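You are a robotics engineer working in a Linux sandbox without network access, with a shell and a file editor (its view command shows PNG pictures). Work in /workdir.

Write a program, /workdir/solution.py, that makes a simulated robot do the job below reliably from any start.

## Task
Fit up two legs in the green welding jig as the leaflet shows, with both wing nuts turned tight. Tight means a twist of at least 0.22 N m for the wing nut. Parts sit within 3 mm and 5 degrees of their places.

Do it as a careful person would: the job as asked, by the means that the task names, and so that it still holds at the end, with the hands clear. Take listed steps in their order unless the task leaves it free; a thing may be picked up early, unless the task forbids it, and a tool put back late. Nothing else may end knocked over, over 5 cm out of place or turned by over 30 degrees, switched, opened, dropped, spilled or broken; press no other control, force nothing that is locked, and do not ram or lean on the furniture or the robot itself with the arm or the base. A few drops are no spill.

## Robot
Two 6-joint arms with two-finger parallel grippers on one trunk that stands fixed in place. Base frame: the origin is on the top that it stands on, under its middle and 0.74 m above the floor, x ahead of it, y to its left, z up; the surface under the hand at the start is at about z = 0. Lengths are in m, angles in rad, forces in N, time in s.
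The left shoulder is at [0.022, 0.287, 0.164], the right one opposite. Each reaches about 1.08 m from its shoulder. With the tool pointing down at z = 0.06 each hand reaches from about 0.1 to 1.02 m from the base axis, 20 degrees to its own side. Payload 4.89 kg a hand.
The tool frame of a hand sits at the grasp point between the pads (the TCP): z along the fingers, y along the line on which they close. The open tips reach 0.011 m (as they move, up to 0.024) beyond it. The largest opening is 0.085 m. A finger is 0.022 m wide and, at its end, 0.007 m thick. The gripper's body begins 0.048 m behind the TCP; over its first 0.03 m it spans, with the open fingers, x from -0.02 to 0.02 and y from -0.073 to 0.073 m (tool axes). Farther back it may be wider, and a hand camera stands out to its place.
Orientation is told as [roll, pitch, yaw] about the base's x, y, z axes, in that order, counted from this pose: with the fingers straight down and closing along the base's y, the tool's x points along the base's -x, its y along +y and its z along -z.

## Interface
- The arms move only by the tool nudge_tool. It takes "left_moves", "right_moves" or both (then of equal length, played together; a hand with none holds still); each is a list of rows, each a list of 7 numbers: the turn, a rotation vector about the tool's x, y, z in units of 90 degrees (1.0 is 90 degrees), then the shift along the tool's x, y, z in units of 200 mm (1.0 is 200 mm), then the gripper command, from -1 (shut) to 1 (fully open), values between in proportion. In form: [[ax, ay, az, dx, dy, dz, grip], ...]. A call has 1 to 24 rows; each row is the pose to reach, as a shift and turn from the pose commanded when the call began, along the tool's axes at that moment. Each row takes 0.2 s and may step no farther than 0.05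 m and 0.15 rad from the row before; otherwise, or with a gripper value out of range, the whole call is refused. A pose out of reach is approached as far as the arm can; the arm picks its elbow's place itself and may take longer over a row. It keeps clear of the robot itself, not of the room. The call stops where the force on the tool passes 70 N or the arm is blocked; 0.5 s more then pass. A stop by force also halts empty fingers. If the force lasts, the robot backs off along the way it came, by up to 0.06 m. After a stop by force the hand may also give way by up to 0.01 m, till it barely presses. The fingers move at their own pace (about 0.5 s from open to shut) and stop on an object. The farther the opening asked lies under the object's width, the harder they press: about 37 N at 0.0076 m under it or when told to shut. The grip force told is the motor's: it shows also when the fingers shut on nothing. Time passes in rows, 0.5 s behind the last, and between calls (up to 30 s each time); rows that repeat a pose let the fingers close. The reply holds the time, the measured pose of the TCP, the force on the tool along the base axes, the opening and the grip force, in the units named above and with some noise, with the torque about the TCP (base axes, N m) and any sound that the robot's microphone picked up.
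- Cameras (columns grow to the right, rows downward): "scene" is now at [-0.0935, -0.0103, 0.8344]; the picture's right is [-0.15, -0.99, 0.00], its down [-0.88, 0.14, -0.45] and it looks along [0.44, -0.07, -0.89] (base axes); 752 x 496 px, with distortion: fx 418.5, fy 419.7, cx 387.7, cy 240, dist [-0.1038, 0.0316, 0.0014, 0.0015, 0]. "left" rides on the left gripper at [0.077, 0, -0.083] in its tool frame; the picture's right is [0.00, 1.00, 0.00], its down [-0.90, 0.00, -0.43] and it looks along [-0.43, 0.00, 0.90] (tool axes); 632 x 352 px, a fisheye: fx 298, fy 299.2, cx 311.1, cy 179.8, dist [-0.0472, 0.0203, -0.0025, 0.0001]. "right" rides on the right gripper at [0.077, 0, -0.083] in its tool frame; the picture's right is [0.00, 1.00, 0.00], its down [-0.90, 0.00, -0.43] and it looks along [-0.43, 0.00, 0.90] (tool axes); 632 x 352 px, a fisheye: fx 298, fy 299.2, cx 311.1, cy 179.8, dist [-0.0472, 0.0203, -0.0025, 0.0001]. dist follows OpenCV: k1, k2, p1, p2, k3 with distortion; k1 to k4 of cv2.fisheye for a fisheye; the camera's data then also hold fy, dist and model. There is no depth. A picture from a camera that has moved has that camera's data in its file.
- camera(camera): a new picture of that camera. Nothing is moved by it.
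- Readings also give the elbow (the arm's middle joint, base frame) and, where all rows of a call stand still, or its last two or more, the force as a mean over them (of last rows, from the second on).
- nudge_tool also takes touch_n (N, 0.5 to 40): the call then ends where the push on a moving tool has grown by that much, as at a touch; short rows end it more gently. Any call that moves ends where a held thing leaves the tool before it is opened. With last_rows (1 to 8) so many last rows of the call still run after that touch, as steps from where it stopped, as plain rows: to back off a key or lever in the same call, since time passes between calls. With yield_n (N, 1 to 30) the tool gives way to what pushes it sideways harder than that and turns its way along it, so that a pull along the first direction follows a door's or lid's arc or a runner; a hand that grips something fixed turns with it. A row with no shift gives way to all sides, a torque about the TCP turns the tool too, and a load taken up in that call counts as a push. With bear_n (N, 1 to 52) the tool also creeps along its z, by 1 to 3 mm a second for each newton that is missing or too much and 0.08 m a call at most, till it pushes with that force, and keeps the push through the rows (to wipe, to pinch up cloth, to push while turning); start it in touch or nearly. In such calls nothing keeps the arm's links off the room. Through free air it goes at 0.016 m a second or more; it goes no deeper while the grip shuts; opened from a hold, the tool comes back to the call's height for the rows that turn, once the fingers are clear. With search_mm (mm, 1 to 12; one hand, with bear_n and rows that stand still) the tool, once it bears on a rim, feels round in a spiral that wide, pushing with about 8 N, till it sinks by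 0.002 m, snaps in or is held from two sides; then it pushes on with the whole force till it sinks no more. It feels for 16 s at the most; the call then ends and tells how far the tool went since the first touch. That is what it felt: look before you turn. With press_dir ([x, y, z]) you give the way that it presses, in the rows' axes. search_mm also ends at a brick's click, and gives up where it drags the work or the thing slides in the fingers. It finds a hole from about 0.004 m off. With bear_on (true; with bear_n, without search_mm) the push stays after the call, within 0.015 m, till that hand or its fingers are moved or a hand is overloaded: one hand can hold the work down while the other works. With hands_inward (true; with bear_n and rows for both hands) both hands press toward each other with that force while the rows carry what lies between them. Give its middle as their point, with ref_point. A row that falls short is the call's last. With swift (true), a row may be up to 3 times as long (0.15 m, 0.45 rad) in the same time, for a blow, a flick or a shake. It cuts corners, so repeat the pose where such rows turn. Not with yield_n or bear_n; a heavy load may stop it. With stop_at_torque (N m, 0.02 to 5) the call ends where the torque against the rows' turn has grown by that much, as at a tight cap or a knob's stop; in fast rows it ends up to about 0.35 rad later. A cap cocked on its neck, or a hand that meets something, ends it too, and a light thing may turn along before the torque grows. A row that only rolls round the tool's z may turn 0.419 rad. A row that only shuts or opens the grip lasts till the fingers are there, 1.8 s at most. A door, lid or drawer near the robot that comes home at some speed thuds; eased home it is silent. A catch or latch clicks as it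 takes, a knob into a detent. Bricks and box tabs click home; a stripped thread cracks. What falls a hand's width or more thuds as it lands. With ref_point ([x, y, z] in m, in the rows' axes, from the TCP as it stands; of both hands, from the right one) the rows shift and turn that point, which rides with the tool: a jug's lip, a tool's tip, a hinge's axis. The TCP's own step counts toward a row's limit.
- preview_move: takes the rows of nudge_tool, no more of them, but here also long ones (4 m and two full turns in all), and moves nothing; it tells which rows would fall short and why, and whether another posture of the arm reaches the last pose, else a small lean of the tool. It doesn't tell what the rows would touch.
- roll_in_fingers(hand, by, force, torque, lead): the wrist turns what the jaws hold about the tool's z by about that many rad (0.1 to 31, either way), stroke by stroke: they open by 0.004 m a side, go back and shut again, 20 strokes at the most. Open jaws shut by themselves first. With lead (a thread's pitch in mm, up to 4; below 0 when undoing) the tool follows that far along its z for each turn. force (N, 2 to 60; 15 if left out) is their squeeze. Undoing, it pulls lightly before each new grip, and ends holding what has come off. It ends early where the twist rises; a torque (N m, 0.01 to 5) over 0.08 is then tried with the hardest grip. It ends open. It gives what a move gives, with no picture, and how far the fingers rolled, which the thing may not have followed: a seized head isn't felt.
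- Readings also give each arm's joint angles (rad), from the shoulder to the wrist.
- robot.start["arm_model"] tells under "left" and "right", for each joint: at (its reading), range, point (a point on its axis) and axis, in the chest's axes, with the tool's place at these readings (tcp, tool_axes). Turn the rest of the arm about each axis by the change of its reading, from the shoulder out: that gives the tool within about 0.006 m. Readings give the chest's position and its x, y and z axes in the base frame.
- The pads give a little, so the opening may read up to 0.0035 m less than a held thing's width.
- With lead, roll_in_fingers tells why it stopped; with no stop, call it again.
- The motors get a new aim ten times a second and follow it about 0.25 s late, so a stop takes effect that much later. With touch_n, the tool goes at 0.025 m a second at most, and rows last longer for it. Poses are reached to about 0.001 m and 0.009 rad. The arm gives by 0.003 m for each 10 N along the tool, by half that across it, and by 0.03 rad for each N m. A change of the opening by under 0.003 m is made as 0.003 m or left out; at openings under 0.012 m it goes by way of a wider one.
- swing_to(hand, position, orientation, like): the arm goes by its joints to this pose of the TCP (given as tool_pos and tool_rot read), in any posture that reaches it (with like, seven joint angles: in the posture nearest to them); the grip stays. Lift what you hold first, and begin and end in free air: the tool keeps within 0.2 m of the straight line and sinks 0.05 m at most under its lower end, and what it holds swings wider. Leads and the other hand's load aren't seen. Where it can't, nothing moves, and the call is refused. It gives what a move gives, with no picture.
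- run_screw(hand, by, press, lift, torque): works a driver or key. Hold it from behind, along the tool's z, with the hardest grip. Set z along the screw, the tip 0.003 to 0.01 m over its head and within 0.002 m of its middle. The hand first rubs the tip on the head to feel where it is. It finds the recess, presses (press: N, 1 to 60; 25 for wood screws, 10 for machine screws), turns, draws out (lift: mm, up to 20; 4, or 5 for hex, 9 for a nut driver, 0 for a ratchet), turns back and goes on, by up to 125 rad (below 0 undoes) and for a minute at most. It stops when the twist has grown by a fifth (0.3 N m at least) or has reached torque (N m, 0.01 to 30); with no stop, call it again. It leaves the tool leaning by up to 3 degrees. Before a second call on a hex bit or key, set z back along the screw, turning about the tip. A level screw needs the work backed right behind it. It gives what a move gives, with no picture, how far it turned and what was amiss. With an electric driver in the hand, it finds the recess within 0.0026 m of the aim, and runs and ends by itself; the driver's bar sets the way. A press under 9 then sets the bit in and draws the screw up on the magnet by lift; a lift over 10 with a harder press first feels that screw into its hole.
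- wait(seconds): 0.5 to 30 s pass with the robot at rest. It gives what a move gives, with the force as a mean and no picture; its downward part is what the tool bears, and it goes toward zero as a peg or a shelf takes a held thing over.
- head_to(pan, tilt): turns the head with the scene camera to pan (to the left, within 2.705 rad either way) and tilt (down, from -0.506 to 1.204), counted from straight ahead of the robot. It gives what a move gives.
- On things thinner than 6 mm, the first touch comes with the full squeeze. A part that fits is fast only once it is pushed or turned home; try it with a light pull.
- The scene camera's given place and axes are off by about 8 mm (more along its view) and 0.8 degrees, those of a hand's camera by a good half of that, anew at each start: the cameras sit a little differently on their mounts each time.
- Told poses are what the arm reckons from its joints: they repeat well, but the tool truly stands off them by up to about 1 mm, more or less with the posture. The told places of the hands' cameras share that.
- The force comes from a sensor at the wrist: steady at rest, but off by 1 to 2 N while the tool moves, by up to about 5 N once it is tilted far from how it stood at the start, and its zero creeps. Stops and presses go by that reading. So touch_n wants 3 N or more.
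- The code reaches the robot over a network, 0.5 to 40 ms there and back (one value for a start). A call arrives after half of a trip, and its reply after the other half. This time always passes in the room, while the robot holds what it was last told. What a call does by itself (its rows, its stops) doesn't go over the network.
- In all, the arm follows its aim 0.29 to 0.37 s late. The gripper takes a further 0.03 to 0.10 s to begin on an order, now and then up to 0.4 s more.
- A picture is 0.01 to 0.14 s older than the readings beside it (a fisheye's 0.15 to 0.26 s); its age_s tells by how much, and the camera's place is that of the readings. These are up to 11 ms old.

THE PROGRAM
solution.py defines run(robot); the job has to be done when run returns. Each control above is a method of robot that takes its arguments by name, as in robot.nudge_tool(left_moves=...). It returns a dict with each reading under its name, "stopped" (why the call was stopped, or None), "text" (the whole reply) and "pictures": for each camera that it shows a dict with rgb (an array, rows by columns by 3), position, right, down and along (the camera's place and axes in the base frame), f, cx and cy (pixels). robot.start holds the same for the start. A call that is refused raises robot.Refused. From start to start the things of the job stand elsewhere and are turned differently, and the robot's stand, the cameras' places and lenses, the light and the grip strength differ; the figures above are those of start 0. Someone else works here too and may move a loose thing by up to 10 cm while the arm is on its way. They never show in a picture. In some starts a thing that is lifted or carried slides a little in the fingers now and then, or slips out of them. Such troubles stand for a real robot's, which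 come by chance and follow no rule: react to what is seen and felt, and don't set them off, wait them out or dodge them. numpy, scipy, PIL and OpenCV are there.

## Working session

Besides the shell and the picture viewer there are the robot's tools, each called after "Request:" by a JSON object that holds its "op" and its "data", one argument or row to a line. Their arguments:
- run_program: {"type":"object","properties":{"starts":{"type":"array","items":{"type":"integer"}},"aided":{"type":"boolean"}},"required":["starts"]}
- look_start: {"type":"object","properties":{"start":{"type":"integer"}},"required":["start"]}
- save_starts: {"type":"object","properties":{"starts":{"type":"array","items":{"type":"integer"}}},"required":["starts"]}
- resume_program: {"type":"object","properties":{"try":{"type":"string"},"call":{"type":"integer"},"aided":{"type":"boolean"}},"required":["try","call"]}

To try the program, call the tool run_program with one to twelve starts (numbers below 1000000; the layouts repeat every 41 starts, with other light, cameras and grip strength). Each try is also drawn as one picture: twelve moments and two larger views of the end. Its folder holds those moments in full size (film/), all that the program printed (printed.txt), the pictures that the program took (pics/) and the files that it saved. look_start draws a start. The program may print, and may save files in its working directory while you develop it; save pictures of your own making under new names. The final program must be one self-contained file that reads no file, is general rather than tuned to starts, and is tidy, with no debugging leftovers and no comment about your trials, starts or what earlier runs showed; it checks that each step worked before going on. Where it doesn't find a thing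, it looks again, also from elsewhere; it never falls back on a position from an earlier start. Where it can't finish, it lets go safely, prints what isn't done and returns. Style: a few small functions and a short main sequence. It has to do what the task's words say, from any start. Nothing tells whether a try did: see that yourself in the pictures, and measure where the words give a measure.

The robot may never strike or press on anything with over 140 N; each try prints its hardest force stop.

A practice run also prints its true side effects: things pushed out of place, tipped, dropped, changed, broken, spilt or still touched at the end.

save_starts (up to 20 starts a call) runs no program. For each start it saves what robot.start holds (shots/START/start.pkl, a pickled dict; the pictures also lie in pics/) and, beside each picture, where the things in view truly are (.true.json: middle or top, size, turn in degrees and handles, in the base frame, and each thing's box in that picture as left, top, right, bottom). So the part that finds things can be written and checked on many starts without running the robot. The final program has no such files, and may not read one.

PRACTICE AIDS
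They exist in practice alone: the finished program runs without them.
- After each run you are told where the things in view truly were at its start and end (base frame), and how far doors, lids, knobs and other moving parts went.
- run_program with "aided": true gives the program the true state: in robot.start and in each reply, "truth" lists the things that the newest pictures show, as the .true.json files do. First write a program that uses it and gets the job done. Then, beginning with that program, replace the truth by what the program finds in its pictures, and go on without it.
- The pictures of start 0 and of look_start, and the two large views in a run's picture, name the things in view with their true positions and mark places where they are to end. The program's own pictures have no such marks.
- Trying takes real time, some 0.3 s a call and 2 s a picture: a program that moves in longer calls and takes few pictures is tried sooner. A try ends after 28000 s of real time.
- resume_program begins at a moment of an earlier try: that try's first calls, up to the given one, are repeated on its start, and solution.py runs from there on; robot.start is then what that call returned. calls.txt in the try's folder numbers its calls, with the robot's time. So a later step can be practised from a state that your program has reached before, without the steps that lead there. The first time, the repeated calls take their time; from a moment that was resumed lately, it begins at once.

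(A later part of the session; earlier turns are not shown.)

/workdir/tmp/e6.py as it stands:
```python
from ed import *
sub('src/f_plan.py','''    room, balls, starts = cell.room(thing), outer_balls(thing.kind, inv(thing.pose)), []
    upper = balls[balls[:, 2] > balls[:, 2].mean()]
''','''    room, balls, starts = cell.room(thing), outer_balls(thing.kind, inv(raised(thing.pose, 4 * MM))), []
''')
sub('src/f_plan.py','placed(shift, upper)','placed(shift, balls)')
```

```bash
cd /workdir; cat src/d_model.py src/e_cell.py
```

```text
# ---------------------------------------------------------------- the jig and its parts (figures in mm)

def box(x0, x1, y0, y1, z0, z1, turn=np.eye(4)):
    """A box as the pose of its middle and its half sizes."""
    low, high = np.array([x0, y0, z0]) * MM, np.array([x1, y1, z1]) * MM
    return turn @ pose(*(low + high) / 2), (high - low) / 2


def block(length, width, height):
    return box(-length / 2, length / 2, -width / 2, width / 2, 0, height)


def face(length, width, z, layer, spacing):
    return outline(rectangle(-length / 2, length / 2, -width / 2, width / 2, z), layer, spacing=spacing)


def spot(x=0, y=0, z=0, degrees=0):
    return pose(x * MM, y * MM, z * MM, rz=np.radians(degrees))


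def jig_edges():
    edges = [outline(rectangle(-77.3, 77.3, -154.8, 154.8, 12), GREEN, -1, 8)]
    for s in (1, -1):
        edges += [outline(rectangle(-13.5, 24.5, 58 * s, 96 * s, 24), RED, -1, 4),
                  outline(rectangle(-46, -25.2, 31.8 * s, 48.4 * s, 24), RED, 0, 5),
                  outline(rectangle(34.4, 51.1, 107.6 * s, 128.4 * s, 24), RED, 0, 5)]
    return np.vstack(edges)


def jig_boxes():
    boxes = [block(155, 310, 12)]
    for s in (1, -1):
        boxes += [box(x0, x1, *sorted((y0 * s, y1 * s)), 0, top) for x0, x1, y0, y1, top in (
            (33, 58, 24, 50, 54), (-52, -25, 25, 55, 32), (28, 58, 107, 135, 32), (-14, 25, 58, 96, 24),
            (-29, -15, 97, 111, 30), (1, 10, 72, 82, 57), (22, 52, 30, 61, 29))]
    return boxes


def wing_edges():
    wing = [(8, 3), (16, 6), (20, 15), (18.6, 21.5), (15.5, 23.3), (12.5, 22), (7.5, 12)]
    return np.vstack([outline([(-1.6, s * r, h) for r, h in wing], GREY, 0, 2, closed=False) for s in (1, -1)])


def nut_end_edges(z, root, tip):
    """The hub's end at height z, and the rims of the wings from root to tip (radius, height)."""
    hub = outline(circle(8.2, z, 20), GREY)
    wing = [(-1.9, *root), (1.9, *root), (1.9, *tip), (-1.9, *tip)]
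    return np.vstack([hub[abs(hub[:, 0]) > 2.5 * MM], outline(circle(4.5, z, 10), GREY, sign=-1),
                      *(outline(np.multiply(wing, (1, s, 1)), GREY, spacing=2) for s in (1, -1))])


def bridge_side_edges():
    half = [(60, 20), (60, 12), (28.5, 12), (28.5, 7), (24, 0), (16, 0), (16, 12)]
    return outline([(s * x, 11, z) for s in (1, -1) for x, z in half[::s]], RED, spacing=4)


def bridge_feet_edges():
    foot, end = [(16, 11), (24, 11), (35, 0), (24, -11), (16, -11)], [(32, 11), (60, 11), (60, -11), (32, -11)]
    return np.vstack([*(outline([(s * x, y, 0) for x, y in foot], ANY) for s in (1, -1)),
                      *(outline([(s * x, y, 12) for x, y in end], RED, spacing=5, closed=False) for s in (1, -1)),
                      outline(circle(4.5, 12, 8), RED, sign=-1)])


@dataclass(eq=False)
class Rest:
    """A way of lying: the pose over a spot on the table, the edges that then show, the equal turns in a full one,
    how unsure a sighting is along and about the thing's own axes, and the lean from which it then falls upright."""
    pose: np.ndarray
    edges: np.ndarray
    turns: int
    play: tuple = (0.002, 0.002, 0.0001, 0.001, 0.001, 0.15)
    lean: np.ndarray = None

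    def perched(self, T=np.eye(4)):
        """The same side up, but raised and tipped by T, on a ground of any colour."""
        edges = self.edges.copy()
        edges[edges[:, 9] == GREY, 9] = ANY
        return Rest(T @ self.pose, edges, self.turns, (0.002, 0.002, 0.002, 0.05, 0.05, 0.05))


@dataclass(eq=False)
class Grip:
    """The point to pinch with y along the closing line, the width there, and how far the tips go beyond it;
    whether it serves in the jig, and how steep the closing line may end."""
    frame: np.ndarray
    width: float
    bite: float
    places: bool = True
    slope: float = 0.3


@dataclass(eq=False)
class Kind:
    """A thing's frame is at the middle of its underside as it stands in the jig. That is its first rest.
    The `askew` rests need something to lean on, or luck."""
    name: str
    count: int
    boxes: list
    rests: list
    grips: tuple = ()
    askew: tuple = ()


@dataclass(eq=False)
class Thing:
    kind: Kind
    rest: Rest
    pose: np.ndarray
    lost: bool = False
    tight: bool = False

    @property
    def top(self):
        return apply(self.pose, self.rest.edges[:, :3].mean(0))

    @property
    def perched(self):
        return self.rest not in self.kind.rests

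    @property
    def side(self):
        """The rest on the table that has the same side up."""
        return max(self.kind.rests, key=lambda rest: rest.pose[2, :3] @ self.pose[2, :3])


UPRIGHT, FLAT = np.eye(4), spot(-60, z=8) @ pose(ry=pi / 2)
JIG = Kind("jig", 1, jig_boxes(), [Rest(UPRIGHT, jig_edges(), 1)])
BENCH = Kind("wall and table edges, as seen from the jig", 1,
             [box(435, 600, -1500, 1500, 0, 1500), box(-600, -420, -900, 900, 0, 10),
              box(-420, 435, 630, 900, 0, 10), box(-420, 435, -900, -630, 0, 10)], [])
LEAFLET = Kind("leaflet", 1, [box(0, 60, -212, 212, 0, 300, pose(ry=0.47)), box(110, 200, -212, 212, 0, 220)],
               [Rest(UPRIGHT, outline([(50, 210, 98), (0, 210, 0), (0, -210, 0), (50, -210, 98)], GREY, 0, 16,
                                      closed=False), 1)])
STAND = Kind("plate stand", 1, [block(150, 60, 8), block(110, 20, 23)], [])
BLOCK = Kind("post block", 1, [block(120, 56, 28)], [Rest(UPRIGHT, face(120, 56, 28, WARM, 6), 2)])
PLATE = Kind("fixing plate", 2, [block(56, 56, 3)],
             [Rest(spot(z=z), face(56, 56, 3, GREY, 5), 4) for z in (0, 18)],
             tuple(Grip(spot(z=1.5, degrees=turn), 56 * MM, bite * MM, bite == 8) for bite in (8, 2) for turn in (0, 90)))
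SHORT_BAR = Kind("short bar", 4, [block(77, 16, 16)], [Rest(UPRIGHT, face(77, 16, 16, GREY, 4), 2)],
                 (*(Grip(spot(x, z=8), 16 * MM, 3.5 * MM, x == 0) for x in (0, 22, -22)),
                  Grip(spot(z=8, degrees=90), 77 * MM, 5 * MM, False)),
                 (Rest(UPRIGHT, face(77, 21.5, 9, GREY, 4), 2),))
BRIDGE = Kind("clamp bridge", 2, [box(-60, 60, -11, 11, 12, 20), block(72, 22, 12)],
              [Rest(UPRIGHT, face(120, 22, 20, RED, 5), 2),
               Rest(spot(y=10, z=11) @ pose(rx=pi / 2), bridge_side_edges(), 1,
                    (0.002, 0.0001, 0.002, 0.001, 0.06, 0.001), spot(y=-11) @ pose(rx=0.54) @ spot(y=11)),
               Rest(spot(z=20) @ pose(rx=pi), bridge_feet_edges(), 2,
                    lean=spot(60) @ pose(ry=1.26) @ spot(-60, z=-12))],
              (*(Grip(spot(x, z=16.5), 22 * MM, 4.5 * MM, x == 0) for x in (0, 22, -22, 42, -42)),
               *(Grip(spot(x, 9, 16) @ pose(rx=pi / 2), 8 * MM, 2.5 * MM, False, 0.9) for x in (0, 45, -45))))
NUT = Kind("wing nut", 2, [block(17, 17, 12), box(-3, 3, -20, 20, 3, 23.5)],
           [Rest(UPRIGHT, nut_end_edges(11, (12, 22), (19, 22)), 2),
            Rest(spot(-12, z=8.4) @ pose(ry=pi / 2), wing_edges(), 1, (0.0001, 0.002, 0.002, 0.08, 0.005, 0.2))],
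           (Grip(spot(z=7, degrees=90), 16.8 * MM, 4 * MM), Grip(spot(4, z=15), 40 * MM, 3.2 * MM, False),
            Grip(spot(-6.9, z=5.6) @ pose(rx=pi / 2), 11.2 * MM, 1.6 * MM, False)),
           (Rest(spot(z=21) @ pose(rx=pi), nut_end_edges(0, (10, 4), (18, 11)), 2),))
LONG_BAR = Kind("long bar", 2, [block(16, 16, 120)],
                [Rest(UPRIGHT, face(15, 15, 120, ANY, 2), 4),
                 Rest(FLAT, moved(inv(FLAT), face(120, 16, 16, GREY, 4)), 2,
                      (0.0001, 0.002, 0.002, 0.03, 0.001, 0.001)),
                 Rest(spot(z=5), face(15, 15, 120, ANY, 2), 4)],
                (*(Grip(spot(z=97, degrees=turn), 16 * MM, 11 * MM) for turn in (0, 90)),
                 *(Grip(spot(z=z), 16 * MM, 4 * MM, False) for z in (60, 14))),
                (Rest(FLAT, moved(inv(FLAT), face(120, 21.5, 9, GREY, 4)), 2),))

STEPS = [*((PLATE, spot(5.5, 77 * s, 24)) for s in (1, -1)),
         *((SHORT_BAR, place) for s in (1, -1) for place in (spot(-6.7, 40 * s, 24), spot(42.5, 89.2 * s, 24, 90))),
         *((BRIDGE, spot(5.5, 77 * s, 27.7, 45 * s)) for s in (1, -1)),
         *((NUT, spot(5.5, 77 * s, 47.7)) for s in (1, -1)),
         *((LONG_BAR, spot(42.5, 40 * s, 24)) for s in (1, -1))]


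# ---------------------------------------------------------------- what is where, and ways through it

MAST = np.vstack([rod((0, 0, 0.02), (0.04, 0, 0.07), 0.058, 2), rod((0, 0, 0.1), (-0.15, 0, 0.75), 0.035, 14)])
OVERVIEWS = [(0.42, 0.3, 0.33, 0), (0.36, 0.3, 0.3, -2.2), (0.3, 0.05, 0.3, -1.57), (0.3, 0, 0.3, 0),
             (0.36, 0.2, 0.3, 1.57), (0.33, 0.15, 0.3, 2.2)]
JIG_VIEWS = [(0, 0.03, 0.18, 1.57), (0, 0, 0.12, 0), (0, -0.03, 0.18, -1.57)]
TABLE, MIDDLE = (0, 0.62, -0.68, 0.68), (0.15, 0.5, -0.3, 0.3)


def ball_gap(a, b):
    return (cdist(a[:, :3], b[:, :3]) - a[:, 3:] - b[:, 3]).min()


class Room:
    """The things on the table as obstacles."""

    def __init__(self, things):
        boxes = [(inv(thing.pose @ T), half) for thing in things for T, half in thing.kind.boxes]
        self.frames = np.reshape([frame for frame, _ in boxes], (-1, 4, 4))
        self.halves = np.reshape([half for _, half in boxes], (-1, 3))

    def gap(self, balls):
        local = balls[:, :3] @ self.frames[:, :3, :3].transpose(0, 2, 1) + self.frames[:, None, :3, 3]
        return (norm(np.maximum(abs(local) - self.halves[:, None], 0), axis=2) - balls[:, 3]).min(initial=1)


def clearance(arm, T, gap, room, load=EMPTY, margin=0.0, slack=0.1):
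    """The room to spare round an arm with its tool at T, beyond the least that it needs; below 0 it doesn't fit."""
    joints, links = posture(arm.side, T)
    if (joints < JOINT_LOW + slack).any() or (joints > JOINT_HIGH - slack).any():
        return -1
    hand = hand_balls(round(gap, 3))
    hand = placed(T, np.vstack([hand + np.outer(np.clip(-hand[:, 2] * 0.06, 0.0015, 0.006), (0, 0, 0, 1)), load]))
    moving = np.vstack([hand, links[7:] + (0, 0, 0, 0.012)])
    bulky = moving[moving[:, 3] > 0.015]
    padded = np.maximum(np.vstack([hand, links[-2:]]), (-np.inf, -np.inf, -np.inf, 0.015))
    from_robot = min(ball_gap(moving, arm.fixtures), ball_gap(padded, links[:15]))
    return min(room.gap(moving) - margin, (bulky[:, 2] - bulky[:, 3]).min(), 0.4 * from_robot)


class Cell:
    """The robot and what it knows of the table."""

    def __init__(self, robot):
        self.robot, self.things, self.fitted = robot, [], []
        self.held, self.doubt, self.dice = None, 0.0, np.random.default_rng(0)
        self.arms = [Arm(robot, "left"), Arm(robot, "right")]
        for arm, other in itertools.permutations(self.arms):
            arm.fixtures = np.vstack([MAST, posture(other.side, other.park)[1], placed(other.park, hand_balls(0))])

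    def room(self, *but):
        return Room([thing for thing in self.things + self.fitted if thing not in but and not thing.lost])

    def clashes(self, thing):
        """Whether a thing is thought to be where another one is."""
        middle = np.r_[(thing.pose @ thing.kind.boxes[0][0])[:3, 3], MM]
        return Room(self.fitted).gap(middle[None]) < 0 or any(
            other.kind is thing.kind and other is not thing and not other.lost and norm(thing.top - other.top) < 0.013
            for other in self.things + self.fitted)

    def route(self, arm, A, B, *but):
        """Up, over and down from A to B, no higher than is needed; None if there is no clear way."""
        def clear(poses, margin):
            return all(clearance(arm, T, arm.opening, room, arm.load, margin, 0) > 0 for T in poses)

        def climb(T, height):
            ways = ((0, 0, 1), T[:3, 2] / T[2, 2], (0.6, 0, 1), (2, 0, 1))
            tops = (pose(*np.multiply(way, max(height - T[2, 3], 0))) @ T for way in ways)
            return next((top for top in tops if clear([top], 0.018) and clear(between(T, top), 0)), None)

        room, (low, high) = self.room(*but), sorted((A[2, 3], B[2, 3]))
        for height in np.r_[np.arange(high, 0.45, 0.03), np.arange(high - 0.04, low - 0.04, -0.04)]:
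            up, down = climb(A, height), climb(B, height)
            if up is not None and down is not None and clear(over := swing(arm.side, up, down), 0.018):
                return [up, *over, B]
        return None

    def travel(self, arm, goal, *but):
        for other in self.arms:
            if other is not arm and other.away and goal is not arm.park:
                self.travel(other, other.park)
        arm.away, way = True, self.route(arm, arm.aim, goal, *but)
        if not way and arm.move(raised(arm.aim, 0.05), step=0.01, touch_n=15):
            way = self.route(arm, arm.aim, goal, *but)
        if not way or not arm.follow([T for A, B in zip([arm.aim, *way], way) for T in between(A, B, 0.045, 0.145)]):
            arm.blocked.append(goal)
            raise Trouble(arm.stopped or f"the {arm.name} arm did not get through")
        arm.away = goal is not arm.park

    def view_from(self, arm, goal):
        self.travel(arm, goal)
        return arm.look()

    def overviews(self, arm):
        arm.opening, views = 0, []
        for x, y, z, turn in OVERVIEWS:
            dx, dy = self.dice.uniform(-1, 1, 2) * min(self.doubt, 0.08)
            with contextlib.suppress(Trouble):
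                views.append(self.view_from(arm, pose(x + dx, y * arm.side + dy, z, rz=turn * arm.side) @ DOWN))
        return views

    def calibrate(self, arm, views):
        """Find where the jig is by this arm's reckoning, and how its camera sits."""
        edges, turns = JIG.rests[0].edges, np.arange(-0.7, 0.71, 0.05)
        found = [match for view in views for match in Overhead([view], MIDDLE, 4 * MM).detect(edges[::2], turns)]
        if not found:
            raise Trouble("the jig was not found")
        jig = max(found, key=lambda match: match[0])[1]
        views += [self.view_from(arm, jig @ pose(x, y * arm.side, z, rz=turn * arm.side) @ DOWN)
                  for x, y, z, turn in JIG_VIEWS]
        n, support = fit_edges(views, edges, lambda n, v: inv(v.told @ pose(*n[:6])) @ jig @ pose(n[6], n[7], rz=n[8]),
                               np.array([0.006] * 3 + [0.015] * 3 + [0.01, 0.01, 0.03]), (16, 8, 4, 2, 2))
        dbg('CAL', arm.name, max(m[0] for m in found), support, n * 1000)
        if support < 0.7:
            raise Trouble("the jig was not seen clearly")
        arm.lens_error, arm.jig = pose(*n[:6]), jig @ pose(n[6], n[7], rz=n[8])
        for view in views:
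            view.pose = view.told @ arm.lens_error

    def survey(self):
        """Look over the whole table with both hands and note where the things are that are not accounted for."""
        views = []
        for arm in self.arms:
            mine = self.overviews(arm)
            if arm.jig is None:
                self.calibrate(arm, mine)
            views += mine
        self.things = [thing for thing in self.things if thing.kind not in (JIG, BENCH, LEAFLET, BLOCK)]
        self.things += [Thing(kind, None, self.arms[0].jig) for kind in (JIG, BENCH)]
        for kind in (LEAFLET, BLOCK, PLATE, LONG_BAR, BRIDGE, SHORT_BAR, NUT):
            self.note(views, kind, kind.rests, TABLE, {LEAFLET: 0.45, BLOCK: 0.55}.get(kind, 0.7))
        plates = [thing.pose[:2, 3] for thing in self.things if thing.rest is PLATE.rests[1]]
        if len(plates) == 2 and not any(thing.kind is STAND for thing in self.things):
            x, y = plates[1] - plates[0]
            self.things.append(Thing(STAND, None, pose(*sum(plates) / 2, rz=np.arctan2(y, x))))

    def note(self, views, kind, rests, area, least, cell=2 * MM):
        """Add the missing things of a kind that the pictures show well enough in one of these rests."""
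        missing = kind.count - sum(thing.kind is kind and not thing.lost for thing in self.things + self.fitted)
        found = find(views, kind, rests, area, cell) if missing else []
        for merit, thing in sorted(found, key=lambda item: -item[0] - self.doubt / 3 * self.dice.random()):
            x, y, _ = apply(inv(self.arms[0].jig), thing.top)
            under_jig = not thing.perched and abs(x) < 0.075 and abs(y) < 0.15
            dbg('FOUND', kind.name, thing.rest in kind.rests and kind.rests.index(thing.rest), round(merit, 2), thing.top, not self.clashes(thing) and not under_jig)
            if missing and merit > least and not under_jig and not self.clashes(thing):
                self.things.append(thing)
                missing -= 1
        if not missing:
            self.things = [thing for thing in self.things if not (thing.kind is kind and thing.lost)]


def off_colour(views, thing):
    """The share of a part that looks red or green where it should be steel, or not red on a bridge."""
    middle, half = thing.kind.boxes[0]
    inside = apply(thing.pose @ middle, np.random.default_rng(0).uniform(-1, 1, (200, 3)) * (half - 1.5 * MM))
    grey, green, red, _ = np.hstack([view.colours(inside) for view in views])
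    wrong = (green > 0.45 * grey) | ((red > 0.6 * grey) != (thing.kind is BRIDGE))
    return wrong.sum() / (len(wrong) + 1) if thing.kind.grips else 0


def find(views, kind, rests, area, cell):
    """What looks like a thing of this kind: [(merit, thing)]."""
    overhead, tried, found = Overhead(views, area, cell), [], []
    matches = [(score, rest, T) for rest in rests
               for score, T in overhead.detect(moved(rest.pose, rest.edges), np.arange(0, 2 * pi / rest.turns, 0.1))]
    for score, rest, T in sorted(matches, key=lambda match: -match[0]):
        if len(tried) < 30 and sum(apart(T, other) < 0.015 for other in tried) < 3:
            tried.append(T)
            T, support = refine(views, rest.edges, T @ rest.pose, rest.play)
            thing = Thing(kind, rest, T)
            found.append(((score + support) / 2 - max(off_colour(views, thing) - 0.15, 0) * 0.7, thing))
    return found
```

```bash
cd /workdir; cat src/f_plan.py; cat dev/base.py dev/hook.py dev/e4.py dev/e6.py
```

```text
# ---------------------------------------------------------------- choosing a grasp

LEANS = [pose(rx=sideways) @ pose(ry=np.radians(tilt)) @ DOWN @ pose(rz=flip)
         for sideways, tilts in ((0, (0, 15, -15, 30, -30, 35, -35, 45, -45, 55, -55)),
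                                 (0.29, (0, 30, -30)), (-0.29, (0, 30, -30))) for tilt in tilts for flip in (0, pi)]
ELBOW_ROOM = 0.012


@dataclass(eq=False)
class Move:
    """An arm takes a thing, with the tool at `hold` in the thing's frame, and lets it go at `goal`.
    The `result` is how it then lies on the table; there is none for a move into the jig."""
    cost: float
    arm: Arm
    thing: Thing
    grip: Grip
    lean: np.ndarray
    hold: np.ndarray
    goal: np.ndarray
    result: Thing = None


def opening(grip):
    return min(grip.width + ELBOW_ROOM, MAX_GAP)


def hover(T):
    return raised(T, 0.03) @ pose(z=-0.04)


def outer_balls(kind, hold):
    """Small balls all over a held thing, in the tool frame."""
    return np.vstack([placed(inv(hold) @ T, np.array(list(itertools.product(
        *(np.linspace(-h, h, int(h / 0.012) + 2) for h in half), [2 * MM])))) for T, half in kind.boxes])


def grasp(thing, grip, lean, goal):
    """The hold that bites deepest and keeps the finger tips off the table at both ends of a move; and its bite."""
    frame = thing.pose @ grip.frame
    slope = 0 if thing.kind is NUT else np.arcsin(frame[2, 1])
    tips = inv(thing.pose) @ pose(*frame[:3, 3], rz=heading(frame)) @ pose(rx=slope) @ lean
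    shifts = np.outer(np.arange(0, 10.1, 0.5), (MM, -MM)).ravel()
    bites = np.full(len(shifts), grip.bite)
    for x, y, z, height in ((T @ tips)[2] for T in (thing.pose, goal)):
        corner = 0.011 * abs(x) + (grip.width / 2 + 0.007) * abs(y)
        bites = np.minimum(bites, (height - min(1.2 * MM, height / 7) + shifts * x - corner) / -z if z < -0.1 else -1)
    best = (np.minimum(bites, 0.011 - abs(shifts)) - abs(shifts) / 20).argmax()
    return tips @ pose(shifts[best], 0, bites[best] - finger_reach(grip.width)), bites[best]


def strain(arm, T, gap, room):
    """What it costs to have the tool there: it grows with lean, reach and tightness; infinite if it doesn't fit."""
    spare, failed = clearance(arm, T, gap, room), arm.failures(hover(T))
    if spare < 0 or failed > 1 or T[2, 2] > -0.505 or clearance(arm, hover(T), gap, room) < 0:
        return np.inf
    return 1 + T[2, 2] + 0.7 * apart(T, pose(0.06, 0.42 * arm.side)) ** 3 + 1.5 * np.exp(-spare / 0.004) + failed


def pinches(cell, thing, room, leans):
    """Each (arm, grip, lean) that has room at the thing and a way there."""
    for arm, grip, lean in itertools.product(cell.arms, thing.kind.grips, leans):
        if abs((thing.pose @ grip.frame)[2, 1]) < 0.5:
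            hold, bite = grasp(thing, grip, lean, thing.pose)
            T = thing.pose @ hold
            if bite > 0.8 * MM and strain(arm, T, opening(grip), room) < np.inf and cell.route(arm, arm.park, hover(T)):
                yield arm, grip, lean


def moves(cell, thing, goals, in_jig):
    """All ways of taking the thing to one of the goals, the easiest first."""
    around, found = cell.room(thing), []
    there = Room([other for other in cell.things if other is not thing and other.kind is not JIG]) if in_jig else around
    for arm, grip, lean in pinches(cell, thing, around, LEANS[:2] if in_jig else LEANS):
        for extra, goal in goals if grip.places or not in_jig else []:
            hold, bite = grasp(thing, grip, lean, goal)
            start, end = thing.pose @ hold, goal @ hold
            if bite < 0.8 * MM or abs(end[2, 1]) > grip.slope or end[2, 2] > (-0.995 if in_jig else -0.505):
                continue
            cost = extra + strain(arm, start, opening(grip), around) + strain(arm, end, opening(grip), there)
            if cost < np.inf and not (in_jig and thing.kind is NUT and not can_turn(arm, end, there)):
                cost += 0.1 * thing.kind.grips.index(grip) + np.exp(-bite / MM) + 4 * abs(lean[2, 1])
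                found.append(Move(cost, arm, thing, grip, lean, hold, goal))
    return sorted(found, key=lambda move: move.cost + cell.doubt * cell.dice.random())


def can_turn(arm, T, room):
    """Whether the tool has room for a half turn clockwise from T."""
    return all(clearance(arm, T @ pose(rz=turn), 0.055, room) > 0.005 for turn in np.linspace(0, pi, 19))


def free_spots(cell, thing, stance):
    """Goals (extra cost, pose) on bare table for a thing that is to rest in this stance."""
    room, spots = cell.room(thing), []
    need = max(half.max() for _, half in thing.kind.boxes) + 0.02
    for x, y in itertools.product(np.arange(0.12, 0.58, 0.02), np.arange(-0.48, 0.49, 0.02)):
        ball = np.array([[x, y, 0.01, need]])
        spare = min(room.gap(ball), *(ball_gap(ball, arm.fixtures) - 0.08 for arm in cell.arms))
        if spare > 0:
            spots.append((0.3 * apart(pose(x, y), thing.pose) + 0.5 * np.exp(-spare / 0.03), pose(x, y)))
    chosen = []
    for cost, T in sorted(spots, key=lambda item: item[0]):
        if len(chosen) < 8 and all(apart(T, other) > 0.1 for _, other in chosen):
            chosen.append((cost, T))
    return [(cost, T @ pose(rz=turn) @ stance) for cost, T in chosen for turn in np.arange(8) * pi / 4]


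def ways(cell, thing, place, stops):
    """Moves that start the thing on its way into the jig, with a stop on the table for each (rest, lean)."""
    if not stops:
        turns = 12 if thing.kind is NUT else thing.kind.rests[0].turns
        yield from moves(cell, thing, [(0, place @ pose(rz=2 * pi * k / turns)) for k in range(turns)], True)
        return
    start, tried, (rest, lean) = thing.pose, [], stops[0]
    for move in moves(cell, thing, free_spots(cell, thing, rest.pose @ lean), False):
        if not any(move.goal is goal for goal in tried):
            tried.append(move.goal)
            result = Thing(thing.kind, rest, move.goal @ inv(lean))
            thing.pose = result.pose
            onward = next(ways(cell, thing, place, stops[1:]), None)
            thing.pose = start
            if onward:
                yield replace(move, cost=move.cost + onward.cost, result=result)


def next_move(cell, things, place):
    """The easiest next move for one of the things, or None. One that lies badly is first put elsewhere as it is."""
    found, upright = [], things[0].kind.rests[0]
    for skip in (1, 0):
        for thing in things:
            side = thing.side
            stops = [(side, UPRIGHT), (upright, UPRIGHT if side.lean is None else side.lean)][:1 + (side is not upright)]
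            if not (skip and thing.perched):
                found += itertools.islice(ways(cell, thing, place, stops[skip:]), 4)
        if any(move.cost < (1 if move.thing.side is upright else 1.6) for move in found):
            break
    return min(found, key=lambda move: move.cost + cell.doubt * cell.dice.random(), default=None)


def plan_drag(cell, thing):
    """An arm, a pose with its finger tips on the thing, and the shifts that draw it to a roomier spot."""
    def worth(shifts):
        there = replace(thing, pose=shifts[-1] @ thing.pose)
        choice = len(list(itertools.islice(pinches(cell, there, room, LEANS), 16)))
        rubs = sum(room.gap(placed(shift, balls)) < 0 for shift in shifts)
        return choice ** 0.5 - rubs / 2 - len(shifts) / 20 + 4 * cell.doubt * cell.dice.random()

    room, balls, starts = cell.room(thing), outer_balls(thing.kind, inv(raised(thing.pose, 4 * MM))), []
    x, y, _ = (thing.pose @ thing.kind.boxes[0][0])[:3, 3]
    for tilt, arm, turn in itertools.product((0, 0.45, -0.45, 0.85, -0.85), cell.arms, np.arange(16) * pi / 8):
        T = pose(x, y, thing.top[2], rz=turn) @ pose(ry=tilt) @ DOWN @ pose(0.01 * np.sign(tilt), 0, -finger_reach(0))
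        if thing.top[2] < 0.1 and strain(arm, T, 0, room) < np.inf and cell.route(arm, arm.park, hover(T)):
            starts.append((strain(arm, T, 0, room) + cell.doubt * cell.dice.random(), arm, T))
    starts.sort(key=lambda start: start[0])
    paths = [between(UPRIGHT, pose(length * np.cos(way), length * np.sin(way)), 0.01)
             for length in (0.03, 0.06, 0.1, 0.15, 0.2) for way in np.arange(16) * pi / 8]
    for shifts, (_, arm, T) in itertools.product(sorted(paths, key=worth, reverse=True), starts):
        if all(clearance(arm, S, 0, room) > 0 for S in [hover(shifts[-1] @ T), *(shift @ T for shift in shifts)]):
            return arm, T, shifts
    raise Trouble("no way to take it was found")


import pickle, functools, resource, time
np.set_printoptions(precision=4,suppress=True,linewidth=170)
LOG=open('dev.txt','w')
def dbg(*a): print(*a,file=LOG,flush=True)
class Spy:
    def __init__(s,r): s.r=r; s.start=r.start; s.Refused=r.Refused; s.truth=r.start.get('truth'); s.n=0; s.last=r.start; s.side='left'
    def __getattr__(s,name):
        def call(**kw):
            rep=getattr(s.r,name)(**kw); s.n+=1
            if rep.get('truth'): s.truth=rep['truth']
            if 't' in rep:
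                s.last=rep
                side='left' if 'left_moves' in kw or kw.get('hand')=='left' else 'right' if 'right_moves' in kw or kw.get('hand')=='right' else getattr(s,'side','left')
                s.side=side
                extra=[l for l in rep['text'].split('\n') if not l.startswith(('t:','left_','right_','chest','head pan','left joints','right joints'))]
                dbg(f"#{s.n} t{rep['t']} {name[:5]} {side[0]}",len(kw.get(side+'_moves',[])),{k:v for k,v in kw.items() if 'moves' not in k} or '',rep[side+'_tool_pos'],rep[side+'_tool_rot'],'F',rep[side+'_force'],'T',rep[side+'_wrist_torque'],'gap',rep[side+'_finger_gap'],rep[side+'_grasp_force'],*extra)
            elif name=='preview_move': dbg(f'#{s.n} preview',rep['text'][:160])
            else: dbg(f'#{s.n}',name,kw)
            return rep
        return call
    def things(s,name): return [t for t in s.truth if t['name']==name]
SHOTS=[]; STATES=[]; SEARCHES=[]; DROP=0; CELL=None
MID={'fixing plate':1.5,'short bar':8,'clamp bridge':10,'wing nut':12,'long bar':60}
def SPY(robot):
    global ROBOT
    ROBOT=Spy(robot)
    old=Arm.look
    def look(a):
        v=old(a); v.index=len(SHOTS); SHOTS.append(dict(tag='look',n=ROBOT.n,arm=a.name,tool=a.tool,gap=a.gap,pic=v.lens,truth=ROBOT.truth)); return v
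    Arm.look=look
    return ROBOT
def HOOK(tag,arm,move,views=None):
    if tag=='search':
        SEARCHES.append(dict(kind=move.kind.name,top=move.top,views=[v.index for v in views],known=[(t.kind.name,t.top) for t in CELL.things+CELL.fitted if t.rest and not t.lost]))
        if ROBOT.truth: dbg('SEARCH',move.top,[(t['centre'],t['yaw'],t['tilt'],t['foot_top_z']) for t in ROBOT.things(move.kind.name)])
        dbg('SEARCHNO',len(SEARCHES)-1)
    if tag=='placed':
        SHOTS[-1].update(tag=tag,kind=move.thing.kind.name,goal=arm.jig@inv(CELL.arms[0].jig)@move.goal)
        if ROBOT.truth and ROBOT.things(move.thing.kind.name):
            c=apply(SHOTS[-1]['goal'],[0,0,MID[move.thing.kind.name]*MM])
            t=min(ROBOT.things(move.thing.kind.name),key=lambda t:norm(t['centre']-c))
            dbg('TRUTH',tag,((t['centre']-c)*1000).round(1),t['yaw'],t['tilt'],t['foot_top_z'])
    if tag=='hover' and DROP and not move.result and CELL.doubt==0 and len(CELL.fitted)>=FIRST and RNG.random()<DROP:
        d=RNG.uniform(-1,1,3)*(0.07,0.09,0.6)*RNG.choice((0.3,1))
        arm.move(raised(arm.aim,0.03)); arm.move(pose(d[0],d[1])@arm.aim@pose(rz=d[2]),touch_n=5)
        ld=arm.load; arm.grip(arm.gap+0.008); arm.grip(0); dbg('DROPPED',d); raise Trouble('dropped for practice')
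_free=free_hand
def free_hand(cell):
    _free(cell); STATES.append((ROBOT.n,[(t.kind.name,t.rest in t.kind.rests and t.kind.rests.index(t.rest),t.pose,t.lost,t in cell.fitted) for t in cell.things+cell.fitted]))
    if cell.doubt>0.43: raise SystemError
_run=run
_Cell=Cell
def Cell(r):
    global CELL,RNG,FIRST
    RNG=np.random.default_rng(int(abs(r.start['left_tool_pos'][0])*1e4))
    FIRST=RNG.choice((0,2,6,8,10))
    CELL=_Cell(r); return CELL
def run(robot):
    try: _run(robot)
    except SystemError: print("gave up")
    finally:
        pickle.dump((SHOTS,{a.name:(a.lens_error,a.jig) for a in CELL.arms},SEARCHES),open('log.pkl','wb'))
        pickle.dump(STATES,open('states.pkl','wb'))
        print('fitted',len(CELL.fitted),'t',ROBOT.last['t'],'calls',ROBOT.n,'MB',resource.getrusage(0).ru_maxrss//1024,'cpu',round(time.process_time()))
def run(robot):
    import re
    robot=SPY(robot); cell=Cell(robot); rng=np.random.default_rng(1); out=[]
    for a in cell.arms: cell.travel(a,a.park)
    for a in cell.arms:
      s=a.side
      for mode,home in (('base',pose(.42,.25*s,.3,rz=-.5*s)@DOWN),('mast',pose(.35,.05*s,.3,rz=-.8*s)@DOWN)):
        cell.travel(a,home); n=0
        while n<(260 if mode=='base' else 140):
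            if mode=='base': c=np.array([.06,.42*s]); az=rng.uniform(-1.75,1.75)*s; r0,r1=.45,.07
            else: c=np.array([0,0]); az=rng.uniform(-1.4,1.4); r0,r1=.35,.03
            tilt=rng.choice([0,0,.26,.52,.78,.96])*rng.choice([1,-1]); yaw=rng.uniform(-pi,pi); z=rng.choice([.03,.03,.1,.16])
            gap=rng.choice([.03,.05,.085])
            P=[pose(*(c+r*np.array([np.cos(az),np.sin(az)])),z,rz=yaw)@pose(ry=tilt)@DOWN for r in np.linspace(r0,r1,14)]
            if clearance(a,P[0],gap,cell.room())<.01: continue
            w=swing(s,a.aim,raised(P[0],.3-z)); w=[w[k] for k in np.linspace(0,len(w)-1,10).astype(int)]
            rows=w+P
            if max(norm(vector(inv(a.aim)@T)[3:]) for T in rows)>3.0: continue
            a.opening=gap
            try: t=robot.r.preview_move(**a.rows(rows))['text']
            except robot.Refused as e: t='REF '+str(e)
            out.append((s,mode,gap,rows,t)); n+=1
        a.opening=0
    pickle.dump(out,open('prev.pkl','wb'))
def HOOK(*a): pass
RUN,STEP,MODE='024_start37',9,'step'
def run(robot):
    robot=Spy(robot); c=Cell(robot)
    K={k.name:k for k in(JIG,BENCH,PLATE,SHORT_BAR,BRIDGE,NUT,LONG_BAR,BLOCK,STAND,LEAFLET)}
    for name,r,T,lost,fit in pickle.load(open(f'/workdir/runs/{RUN}/states.pkl','rb'))[-1][1]:
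        k=K[name]; t=Thing(k,k.rests[r] if k.rests else None,T,lost); (c.fitted if fit else c.things).append(t)
        if k is JIG: c.things.append(Thing(BENCH,None,T))
    A=pickle.load(open(f'/workdir/runs/{RUN}/log.pkl','rb'))[1]
    for a in c.arms: a.lens_error,a.jig=A[a.name]
    t=[t for t in c.things if t.kind is NUT][0]; t.pose=pose(-.002,.007)@t.pose
    c.arms[0].away=False
    if MODE=='drag':
        drag(c,t); look_for(c,t); print(robot.things('wing nut')[0]['centre'])
    if MODE!='drag':
      for kind,place in STEPS[STEP:STEP+1]: print(kind.name,do_step(c,kind,place))
```

```bash
cd /workdir; cat src/g_act.py
```

```text
# ---------------------------------------------------------------- handling the parts

THREAD, PITCH, TIGHT = 7.3 * MM, 1.25 * MM, 0.4


def vantage(cell, arm, point, near, then):
    """A pose from which the hand's camera sees the point well, turned much like `near`, on the way to `then`."""
    room, poses = cell.room(), []
    for lean, way, turn in itertools.product((0, 0.3, 0.55), *[np.arange(8) * pi / 4] * 2):
        T = pose(*point, lean * np.cos(way), lean * np.sin(way)) @ pose(rz=heading(near) + turn) @ DOWN
        T = T @ pose(-0.05, 0.05 * arm.side, -0.11)
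        poses.append((lean + 0.05 * norm(vector(inv(near) @ T)[3:]) + arm.failures(T), T))
    for _, T in sorted(poses, key=lambda item: item[0]):
        if clearance(arm, T, arm.opening, room) > 0.008 and cell.route(arm, arm.aim, T) and cell.route(arm, T, then):
            return T
    raise Trouble("it cannot be looked at")


def measure(cell, arm, thing, above):
    """Look at a thing from two sides, ending at `above`, and bring its pose up to date."""
    views = [cell.view_from(arm, vantage(cell, arm, thing.top, above, above)), cell.view_from(arm, above)]
    (x, y, _), rest, was = thing.top, thing.rest, thing.pose
    overhead = Overhead(views, (x - 0.015, x + 0.015, y - 0.015, y + 0.015), MM)
    found = overhead.detect(moved(pose(-x, -y) @ was, rest.edges), np.arange(-0.8, 0.81, 0.05))
    score, T = found[0] if found else (0, pose(x, y))
    T, support = refine(views, rest.edges, T @ pose(-x, -y) @ was, rest.play, (4, 2))
    dbg('MEASURE', thing.kind.name, round(score, 2), round(support, 2), (vector(inv(was) @ T) * 1000).round(1))
    thing.pose, thing.lost = T, score + support < 1.1
    thing.lost |= cell.clashes(thing)
    if thing.lost:
        raise Trouble("it is not where it was")


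def perches(kind):
    """The ways in which a dropped thing may lie on other things, in steps that raise its rim by 1 cm."""
    rests = []
    for rest in [*{tuple(rest.pose[2, :3].round()): rest for rest in kind.rests[::-1]}.values(), *kind.askew]:
        steps = 0.01 / np.clip(abs(apply(rest.pose, rest.edges[:, :3])[:, :2]).max(0), MM, None)
        tips = [np.arange(-int(0.75 / step), 0.75 / step) * step for step in steps]
        rests += [rest.perched(pose(z=z, rx=rx, ry=ry))
                  for z, ry, rx in itertools.product(np.arange(0.003, 0.07, 0.006), *tips)]
    return rests


def look_for(cell, thing):
    """Search close to where a thing was lost, on the table and on top of other things, and then everywhere."""
    x, y = thing.top[:2] + cell.dice.uniform(-1, 1, 2) * np.clip(cell.doubt - 0.1, 0, 0.1)
    arm, views, kind = min(cell.arms, key=lambda arm: apart(arm.tool, thing.pose)), [], thing.kind
    for way in np.arange(5) * 0.4 * pi + cell.dice.random():
        point = x - 0.04 * np.cos(way), y - 0.04 * np.sin(way), 0.13 if kind is LONG_BAR else 0.08
        with contextlib.suppress(Trouble):
            views.append(cell.view_from(arm, vantage(cell, arm, point, pose(rz=way) @ DOWN, arm.aim)))
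    HOOK('search', arm, thing, views)
    area = x - 0.13, x + 0.13, y - 0.13, y + 0.13
    if views:
        cell.note(views, kind, kind.rests, area, 0.75, 1.5 * MM)
        cell.note(views, kind, perches(kind), area, 0.6)
    if thing in cell.things:
        cell.survey()
    if thing in cell.things:
        raise Trouble("it was not found again")


def holds(move):
    return move.arm.opening == 0 and abs(move.arm.gap - move.grip.width) < 3 * MM


def close_on(cell, move):
    """Look at the thing and shut the fingers on it."""
    arm, thing = move.arm, move.thing
    arm.opening = opening(move.grip)
    measure(cell, arm, thing, hover(thing.pose @ move.hold))
    move.hold, _ = grasp(thing, move.grip, move.lean, move.goal)
    goal = thing.pose @ move.hold
    if clearance(arm, goal, arm.opening, cell.room(thing), slack=0.03) < -MM:
        raise Trouble("it lies otherwise than it seemed")
    if not (arm.move(raised(goal, 0.03)) and arm.move(goal, step=0.004, touch_n=6)):
        arm.blocked.append(hover(goal))
        back_off(arm)
        raise Trouble("the fingers met something on the way down")
    if thing.top[2] < 5 * MM:  # the tips move out as the fingers shut, so they must know where the table is
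        arm.move(raised(goal, -0.008), step=0.001, touch_n=3)
        arm.move(raised(arm.tool, finger_reach(move.grip.width - 2 * MM) - finger_reach(arm.opening)))
    cell.held = move
    arm.grip(0)
    if not holds(move):
        raise Trouble("the fingers did not close on it")
    x, _, z, _, lean, _ = vector(inv(goal) @ arm.tool)
    move.hold = move.hold @ pose(x, 0, z, ry=lean)


def take(cell, move):
    close_on(cell, move)
    move.arm.load = outer_balls(move.thing.kind, move.hold)
    if not (back_off(move.arm) and holds(move)):
        raise Trouble("it slipped from the fingers")


def back_off(arm):
    """Lift what is held straight up, or draw empty fingers out along their length."""
    clear = raised(arm.aim, 0.03) if len(arm.load) else arm.aim @ pose(z=-0.04)
    return arm.follow(between(arm.aim, clear, 0.008) + between(clear, hover(arm.aim)))


def let_go(cell, spread):
    arm, cell.held = cell.held.arm, None
    arm.load = EMPTY
    arm.grip(min(arm.gap + spread, MAX_GAP))
    back_off(arm)


def set_down(cell, move):
    """Put the held thing on the table."""
    arm, goal = move.arm, move.goal @ move.hold
    cell.travel(arm, hover(goal), move.thing)
    HOOK('hover', arm, move)
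    if arm.move(raised(goal, 0.03)) and arm.move(raised(goal, 0.01), step=0.005, touch_n=6):
        arm.move(raised(goal, -0.015), step=0.0015, touch_n=3)
    dbg('SET', (vector(inv(goal) @ arm.tool) * 1000).round(1))
    if arm.tool[2, 3] > goal[2, 3] + 0.02 or not holds(move):
        raise Trouble("it did not come to rest on the table")
    move.thing.pose, move.thing.rest = move.result.pose, move.result.rest
    let_go(cell, ELBOW_ROOM)


def drag(cell, thing):
    """Put shut fingers on a thing that is too hemmed in to be taken, and draw it to where there is more room."""
    arm, start, shifts = plan_drag(cell, thing)
    dbg('DRAG', arm.name, thing.top, shifts[-1][:2, 3], start[:3, 2])
    arm.opening, hold = 0, inv(thing.pose) @ start
    measure(cell, arm, thing, hover(start))
    start[:2, 3] = (thing.pose @ hold)[:2, 3]
    if arm.move(raised(start, 0.02), step=0.005, touch_n=6):
        arm.move(raised(start, -0.01), step=0.002, touch_n=4)
    touch = arm.tool
    for shift in shifts[2::3]:
        if arm.tool[2, 3] > touch[2, 3] - 6 * MM:
            way = between(arm.aim, raised(shift @ touch, arm.aim[2, 3] - touch[2, 3]), 0.004)
            arm.follow([arm.aim] * 6 + way, bear_n=8, press_dir=(-touch[2, :3]).tolist())
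    thing.pose, thing.lost = pose(*(arm.tool - touch)[:2, 3]) @ thing.pose, True
    cell.doubt += 0.05
    back_off(arm)


def lower_into(move, seat, search_mm):
    """Lower the held part till it bears, feeling for the opening if it stops short; True if it seems to be home.

    A part that has slid in the fingers is home while the tool is still above its seat.
    """
    arm, kind = move.arm, move.thing.kind
    if arm.move(raised(seat, 0.01 if kind is NUT else 0.025), step=0.005, touch_n=8):
        arm.move(raised(seat, -0.002), step=0.002, touch_n=8)
    dbg('LOWER', (vector(inv(seat) @ arm.tool) * 1000).round(1), arm.force)
    if holds(move) and kind is not NUT:
        arm.stay(8, bear_n=8, yield_n=3)
        dbg('BEAR', (vector(inv(seat) @ arm.tool) * 1000).round(1), arm.force)
    before, high = np.inf, arm.tool[2, 3] - seat[2, 3]
    home, slide = high < 1.5 * MM and kind is not NUT, 22 * MM if kind is LONG_BAR else 7 * MM
    while search_mm and holds(move) and not home and high < before - 4 * MM:
        arm.stay(3, bear_n=8, search_mm=search_mm)
        dbg('FEEL', (vector(inv(seat) @ arm.tool) * 1000).round(1), arm.force, str(arm.stopped)[28:90])
        before, high = high, arm.tool[2, 3] - seat[2, 3]
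        home = "sank" in str(arm.stopped) and high < (slide if high > before - 4 * MM else 1.5 * MM)
    if not holds(move):
        raise Trouble("it slipped from the fingers")
    return (home or not search_mm and high < slide) and apart(arm.tool, seat) < 4 * MM


def screw_down(arm, seat, height):
    """Turn the nut in the fingers, which is `height` above its seat, by half turns until it is tight."""
    for stroke in range(1, 19):
        start = arm.tool
        arm.nudge([(0, 0, PITCH * k / 48, 0, 0, pi * k / 24) for k in range(1, 25)], stop_at_torque=0.3)
        dbg('TURN', stroke, round((arm.tool[2, 3] - seat[2, 3]) * 1000, 1), arm.torque, arm.force, arm.gap, arm.stopped and 'stop')
        if not arm.stopped:
            seat = pose(*(start + arm.tool)[:2, 3] / 2 - seat[:2, 3]) @ seat
        for _ in range(round((pi - abs(vector(inv(start) @ arm.aim)[5])) / 0.07)):
            if arm.torque[2] < TIGHT:
                arm.nudge([(0, 0, 0, 0, 0, 0.07)] * 3)
                dbg('CREEP', arm.torque, arm.force, arm.gap)
        if arm.torque[2] >= TIGHT:
            return
        arm.grip(0.052)
        start = raised(seat, max(height - stroke * PITCH / 2, 0))
        halfway = start @ pose(rz=pi / 2)
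        if not arm.follow(between(arm.aim, halfway, spin=0.14) + between(halfway, start, spin=0.14)):
            break
        arm.grip(0)
        if abs(arm.gap - NUT.grips[0].width) > 3 * MM:
            break
    raise Trouble("the nut did not get tight")


def leave(cell, move, height):
    """Let go of a part in the jig, a nut once it is tight, and look how it sits."""
    arm, thing = move.arm, move.thing
    place = arm.jig @ inv(cell.arms[0].jig) @ move.goal
    arm.load = EMPTY
    if thing.kind is NUT:
        screw_down(arm, place @ move.hold, height)
        place, thing.tight = pose(*place[:3, 3], rz=heading(arm.tool @ inv(move.hold))), True
    thing.pose, thing.rest = place, thing.kind.rests[0].perched()
    let_go(cell, 5 * MM)
    measure(cell, arm, thing, arm.aim)
    HOOK('placed', arm, move)
    if thing.kind is LONG_BAR:  # the pictures tell where its top is, the holder where its foot is
        lean = Rotation.align_vectors([thing.top - place[:3, 3]], [thing.pose[:3, 2]])[0].as_rotvec()
        thing.pose = pose(*thing.top, *lean) @ pose(*-thing.top) @ thing.pose
    thing.pose = cell.arms[0].jig @ inv(arm.jig) @ thing.pose


def fit(cell, move):
    """Put the held part in its place in the jig."""
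    arm, thing = move.arm, move.thing
    seat = arm.jig @ inv(cell.arms[0].jig) @ move.goal @ move.hold
    above = raised(seat, 0.067 - move.goal[2, 3])
    cell.travel(arm, above, thing)
    HOOK('hover', arm, move)
    for search_mm in (3, 5, 0):
        if lower_into(move, raised(seat, THREAD) if thing.kind is NUT else seat, search_mm):
            return leave(cell, move, THREAD)
        arm.move(above, step=0.008)
    raise Trouble("it did not go home")


def tighten(cell, nut, place):
    """Go on with a nut that is already on its stud."""
    for move in moves(cell, nut, [(0, pose(*place[:3, 3], rz=heading(nut.pose)))], True)[:1]:
        close_on(cell, move)
        return leave(cell, move, np.clip(nut.pose[2, 3] - place[2, 3], 0, THREAD))
    raise Trouble("there is no room to turn it")


def is_home(thing, place):
    off, period = inv(place) @ thing.pose, 2 * pi / thing.kind.rests[0].turns
    done = thing.tight if thing.kind is NUT else abs((heading(off) + period / 2) % period - period / 2) < 0.08
    return done and norm(off[:3, 3]) < 2.7 * MM and off[2, 2] > np.cos(0.08)


def free_hand(cell):
    """After a mishap, put back what is still held, or note where it was lost."""
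    move = cell.held
    if move and holds(move) and len(move.arm.load):
        with contextlib.suppress(Trouble):
            set_down(cell, replace(move, goal=move.thing.pose, result=move.thing))
    if cell.held:
        move.thing.pose, move.thing.lost = move.arm.tool @ inv(move.hold), True
        with contextlib.suppress(Trouble):
            let_go(cell, ELBOW_ROOM)


def advance(cell, kind, place):
    """Take the next step toward having a part of this kind in its place; True once it is there."""
    things = [thing for thing in cell.things if thing.kind is kind]
    if not things:
        return cell.survey()
    place = cell.arms[0].jig @ place
    for thing in things:
        if thing.lost:
            return look_for(cell, thing)
        if is_home(thing, place):
            cell.things.remove(thing)
            cell.fitted.append(thing)
            return True
        if kind is NUT and apart(thing.pose, place) < 4 * MM and thing.pose[2, 2] > 0.95:
            return tighten(cell, thing, place)
    things = [thing for thing in things if thing.perched] or things
    move = next_move(cell, things, place)
    if not move:
        return drag(cell, cell.dice.choice(things))
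    dbg('MOVE', kind.name, move.arm.name, kind.grips.index(move.grip), round(move.cost, 2), vector(move.thing.pose)[:3], move.result and vector(move.goal)[:3], (move.thing.pose @ move.hold)[:3, 2].round(2))
    take(cell, move)
    return set_down(cell, move) if move.result else fit(cell, move)


def do_step(cell, kind, place):
    for _ in range(24):
        try:
            if advance(cell, kind, place):
                cell.doubt = 0.0
                return True
        except Trouble as trouble:
            dbg('TROUBLE', kind.name, trouble)
            cell.doubt += 0.05
            free_hand(cell)
    return False


def run(robot):
    robot = SPY(robot)
    cell = Cell(robot)
    for number, (kind, place) in enumerate(STEPS):
        if not do_step(cell, kind, place):
            print("Not fitted:", ", ".join(kind.name for kind, _ in STEPS[number:]))
            break
    for arm in cell.arms:
        with contextlib.suppress(Trouble):
            cell.travel(arm, arm.park)
```

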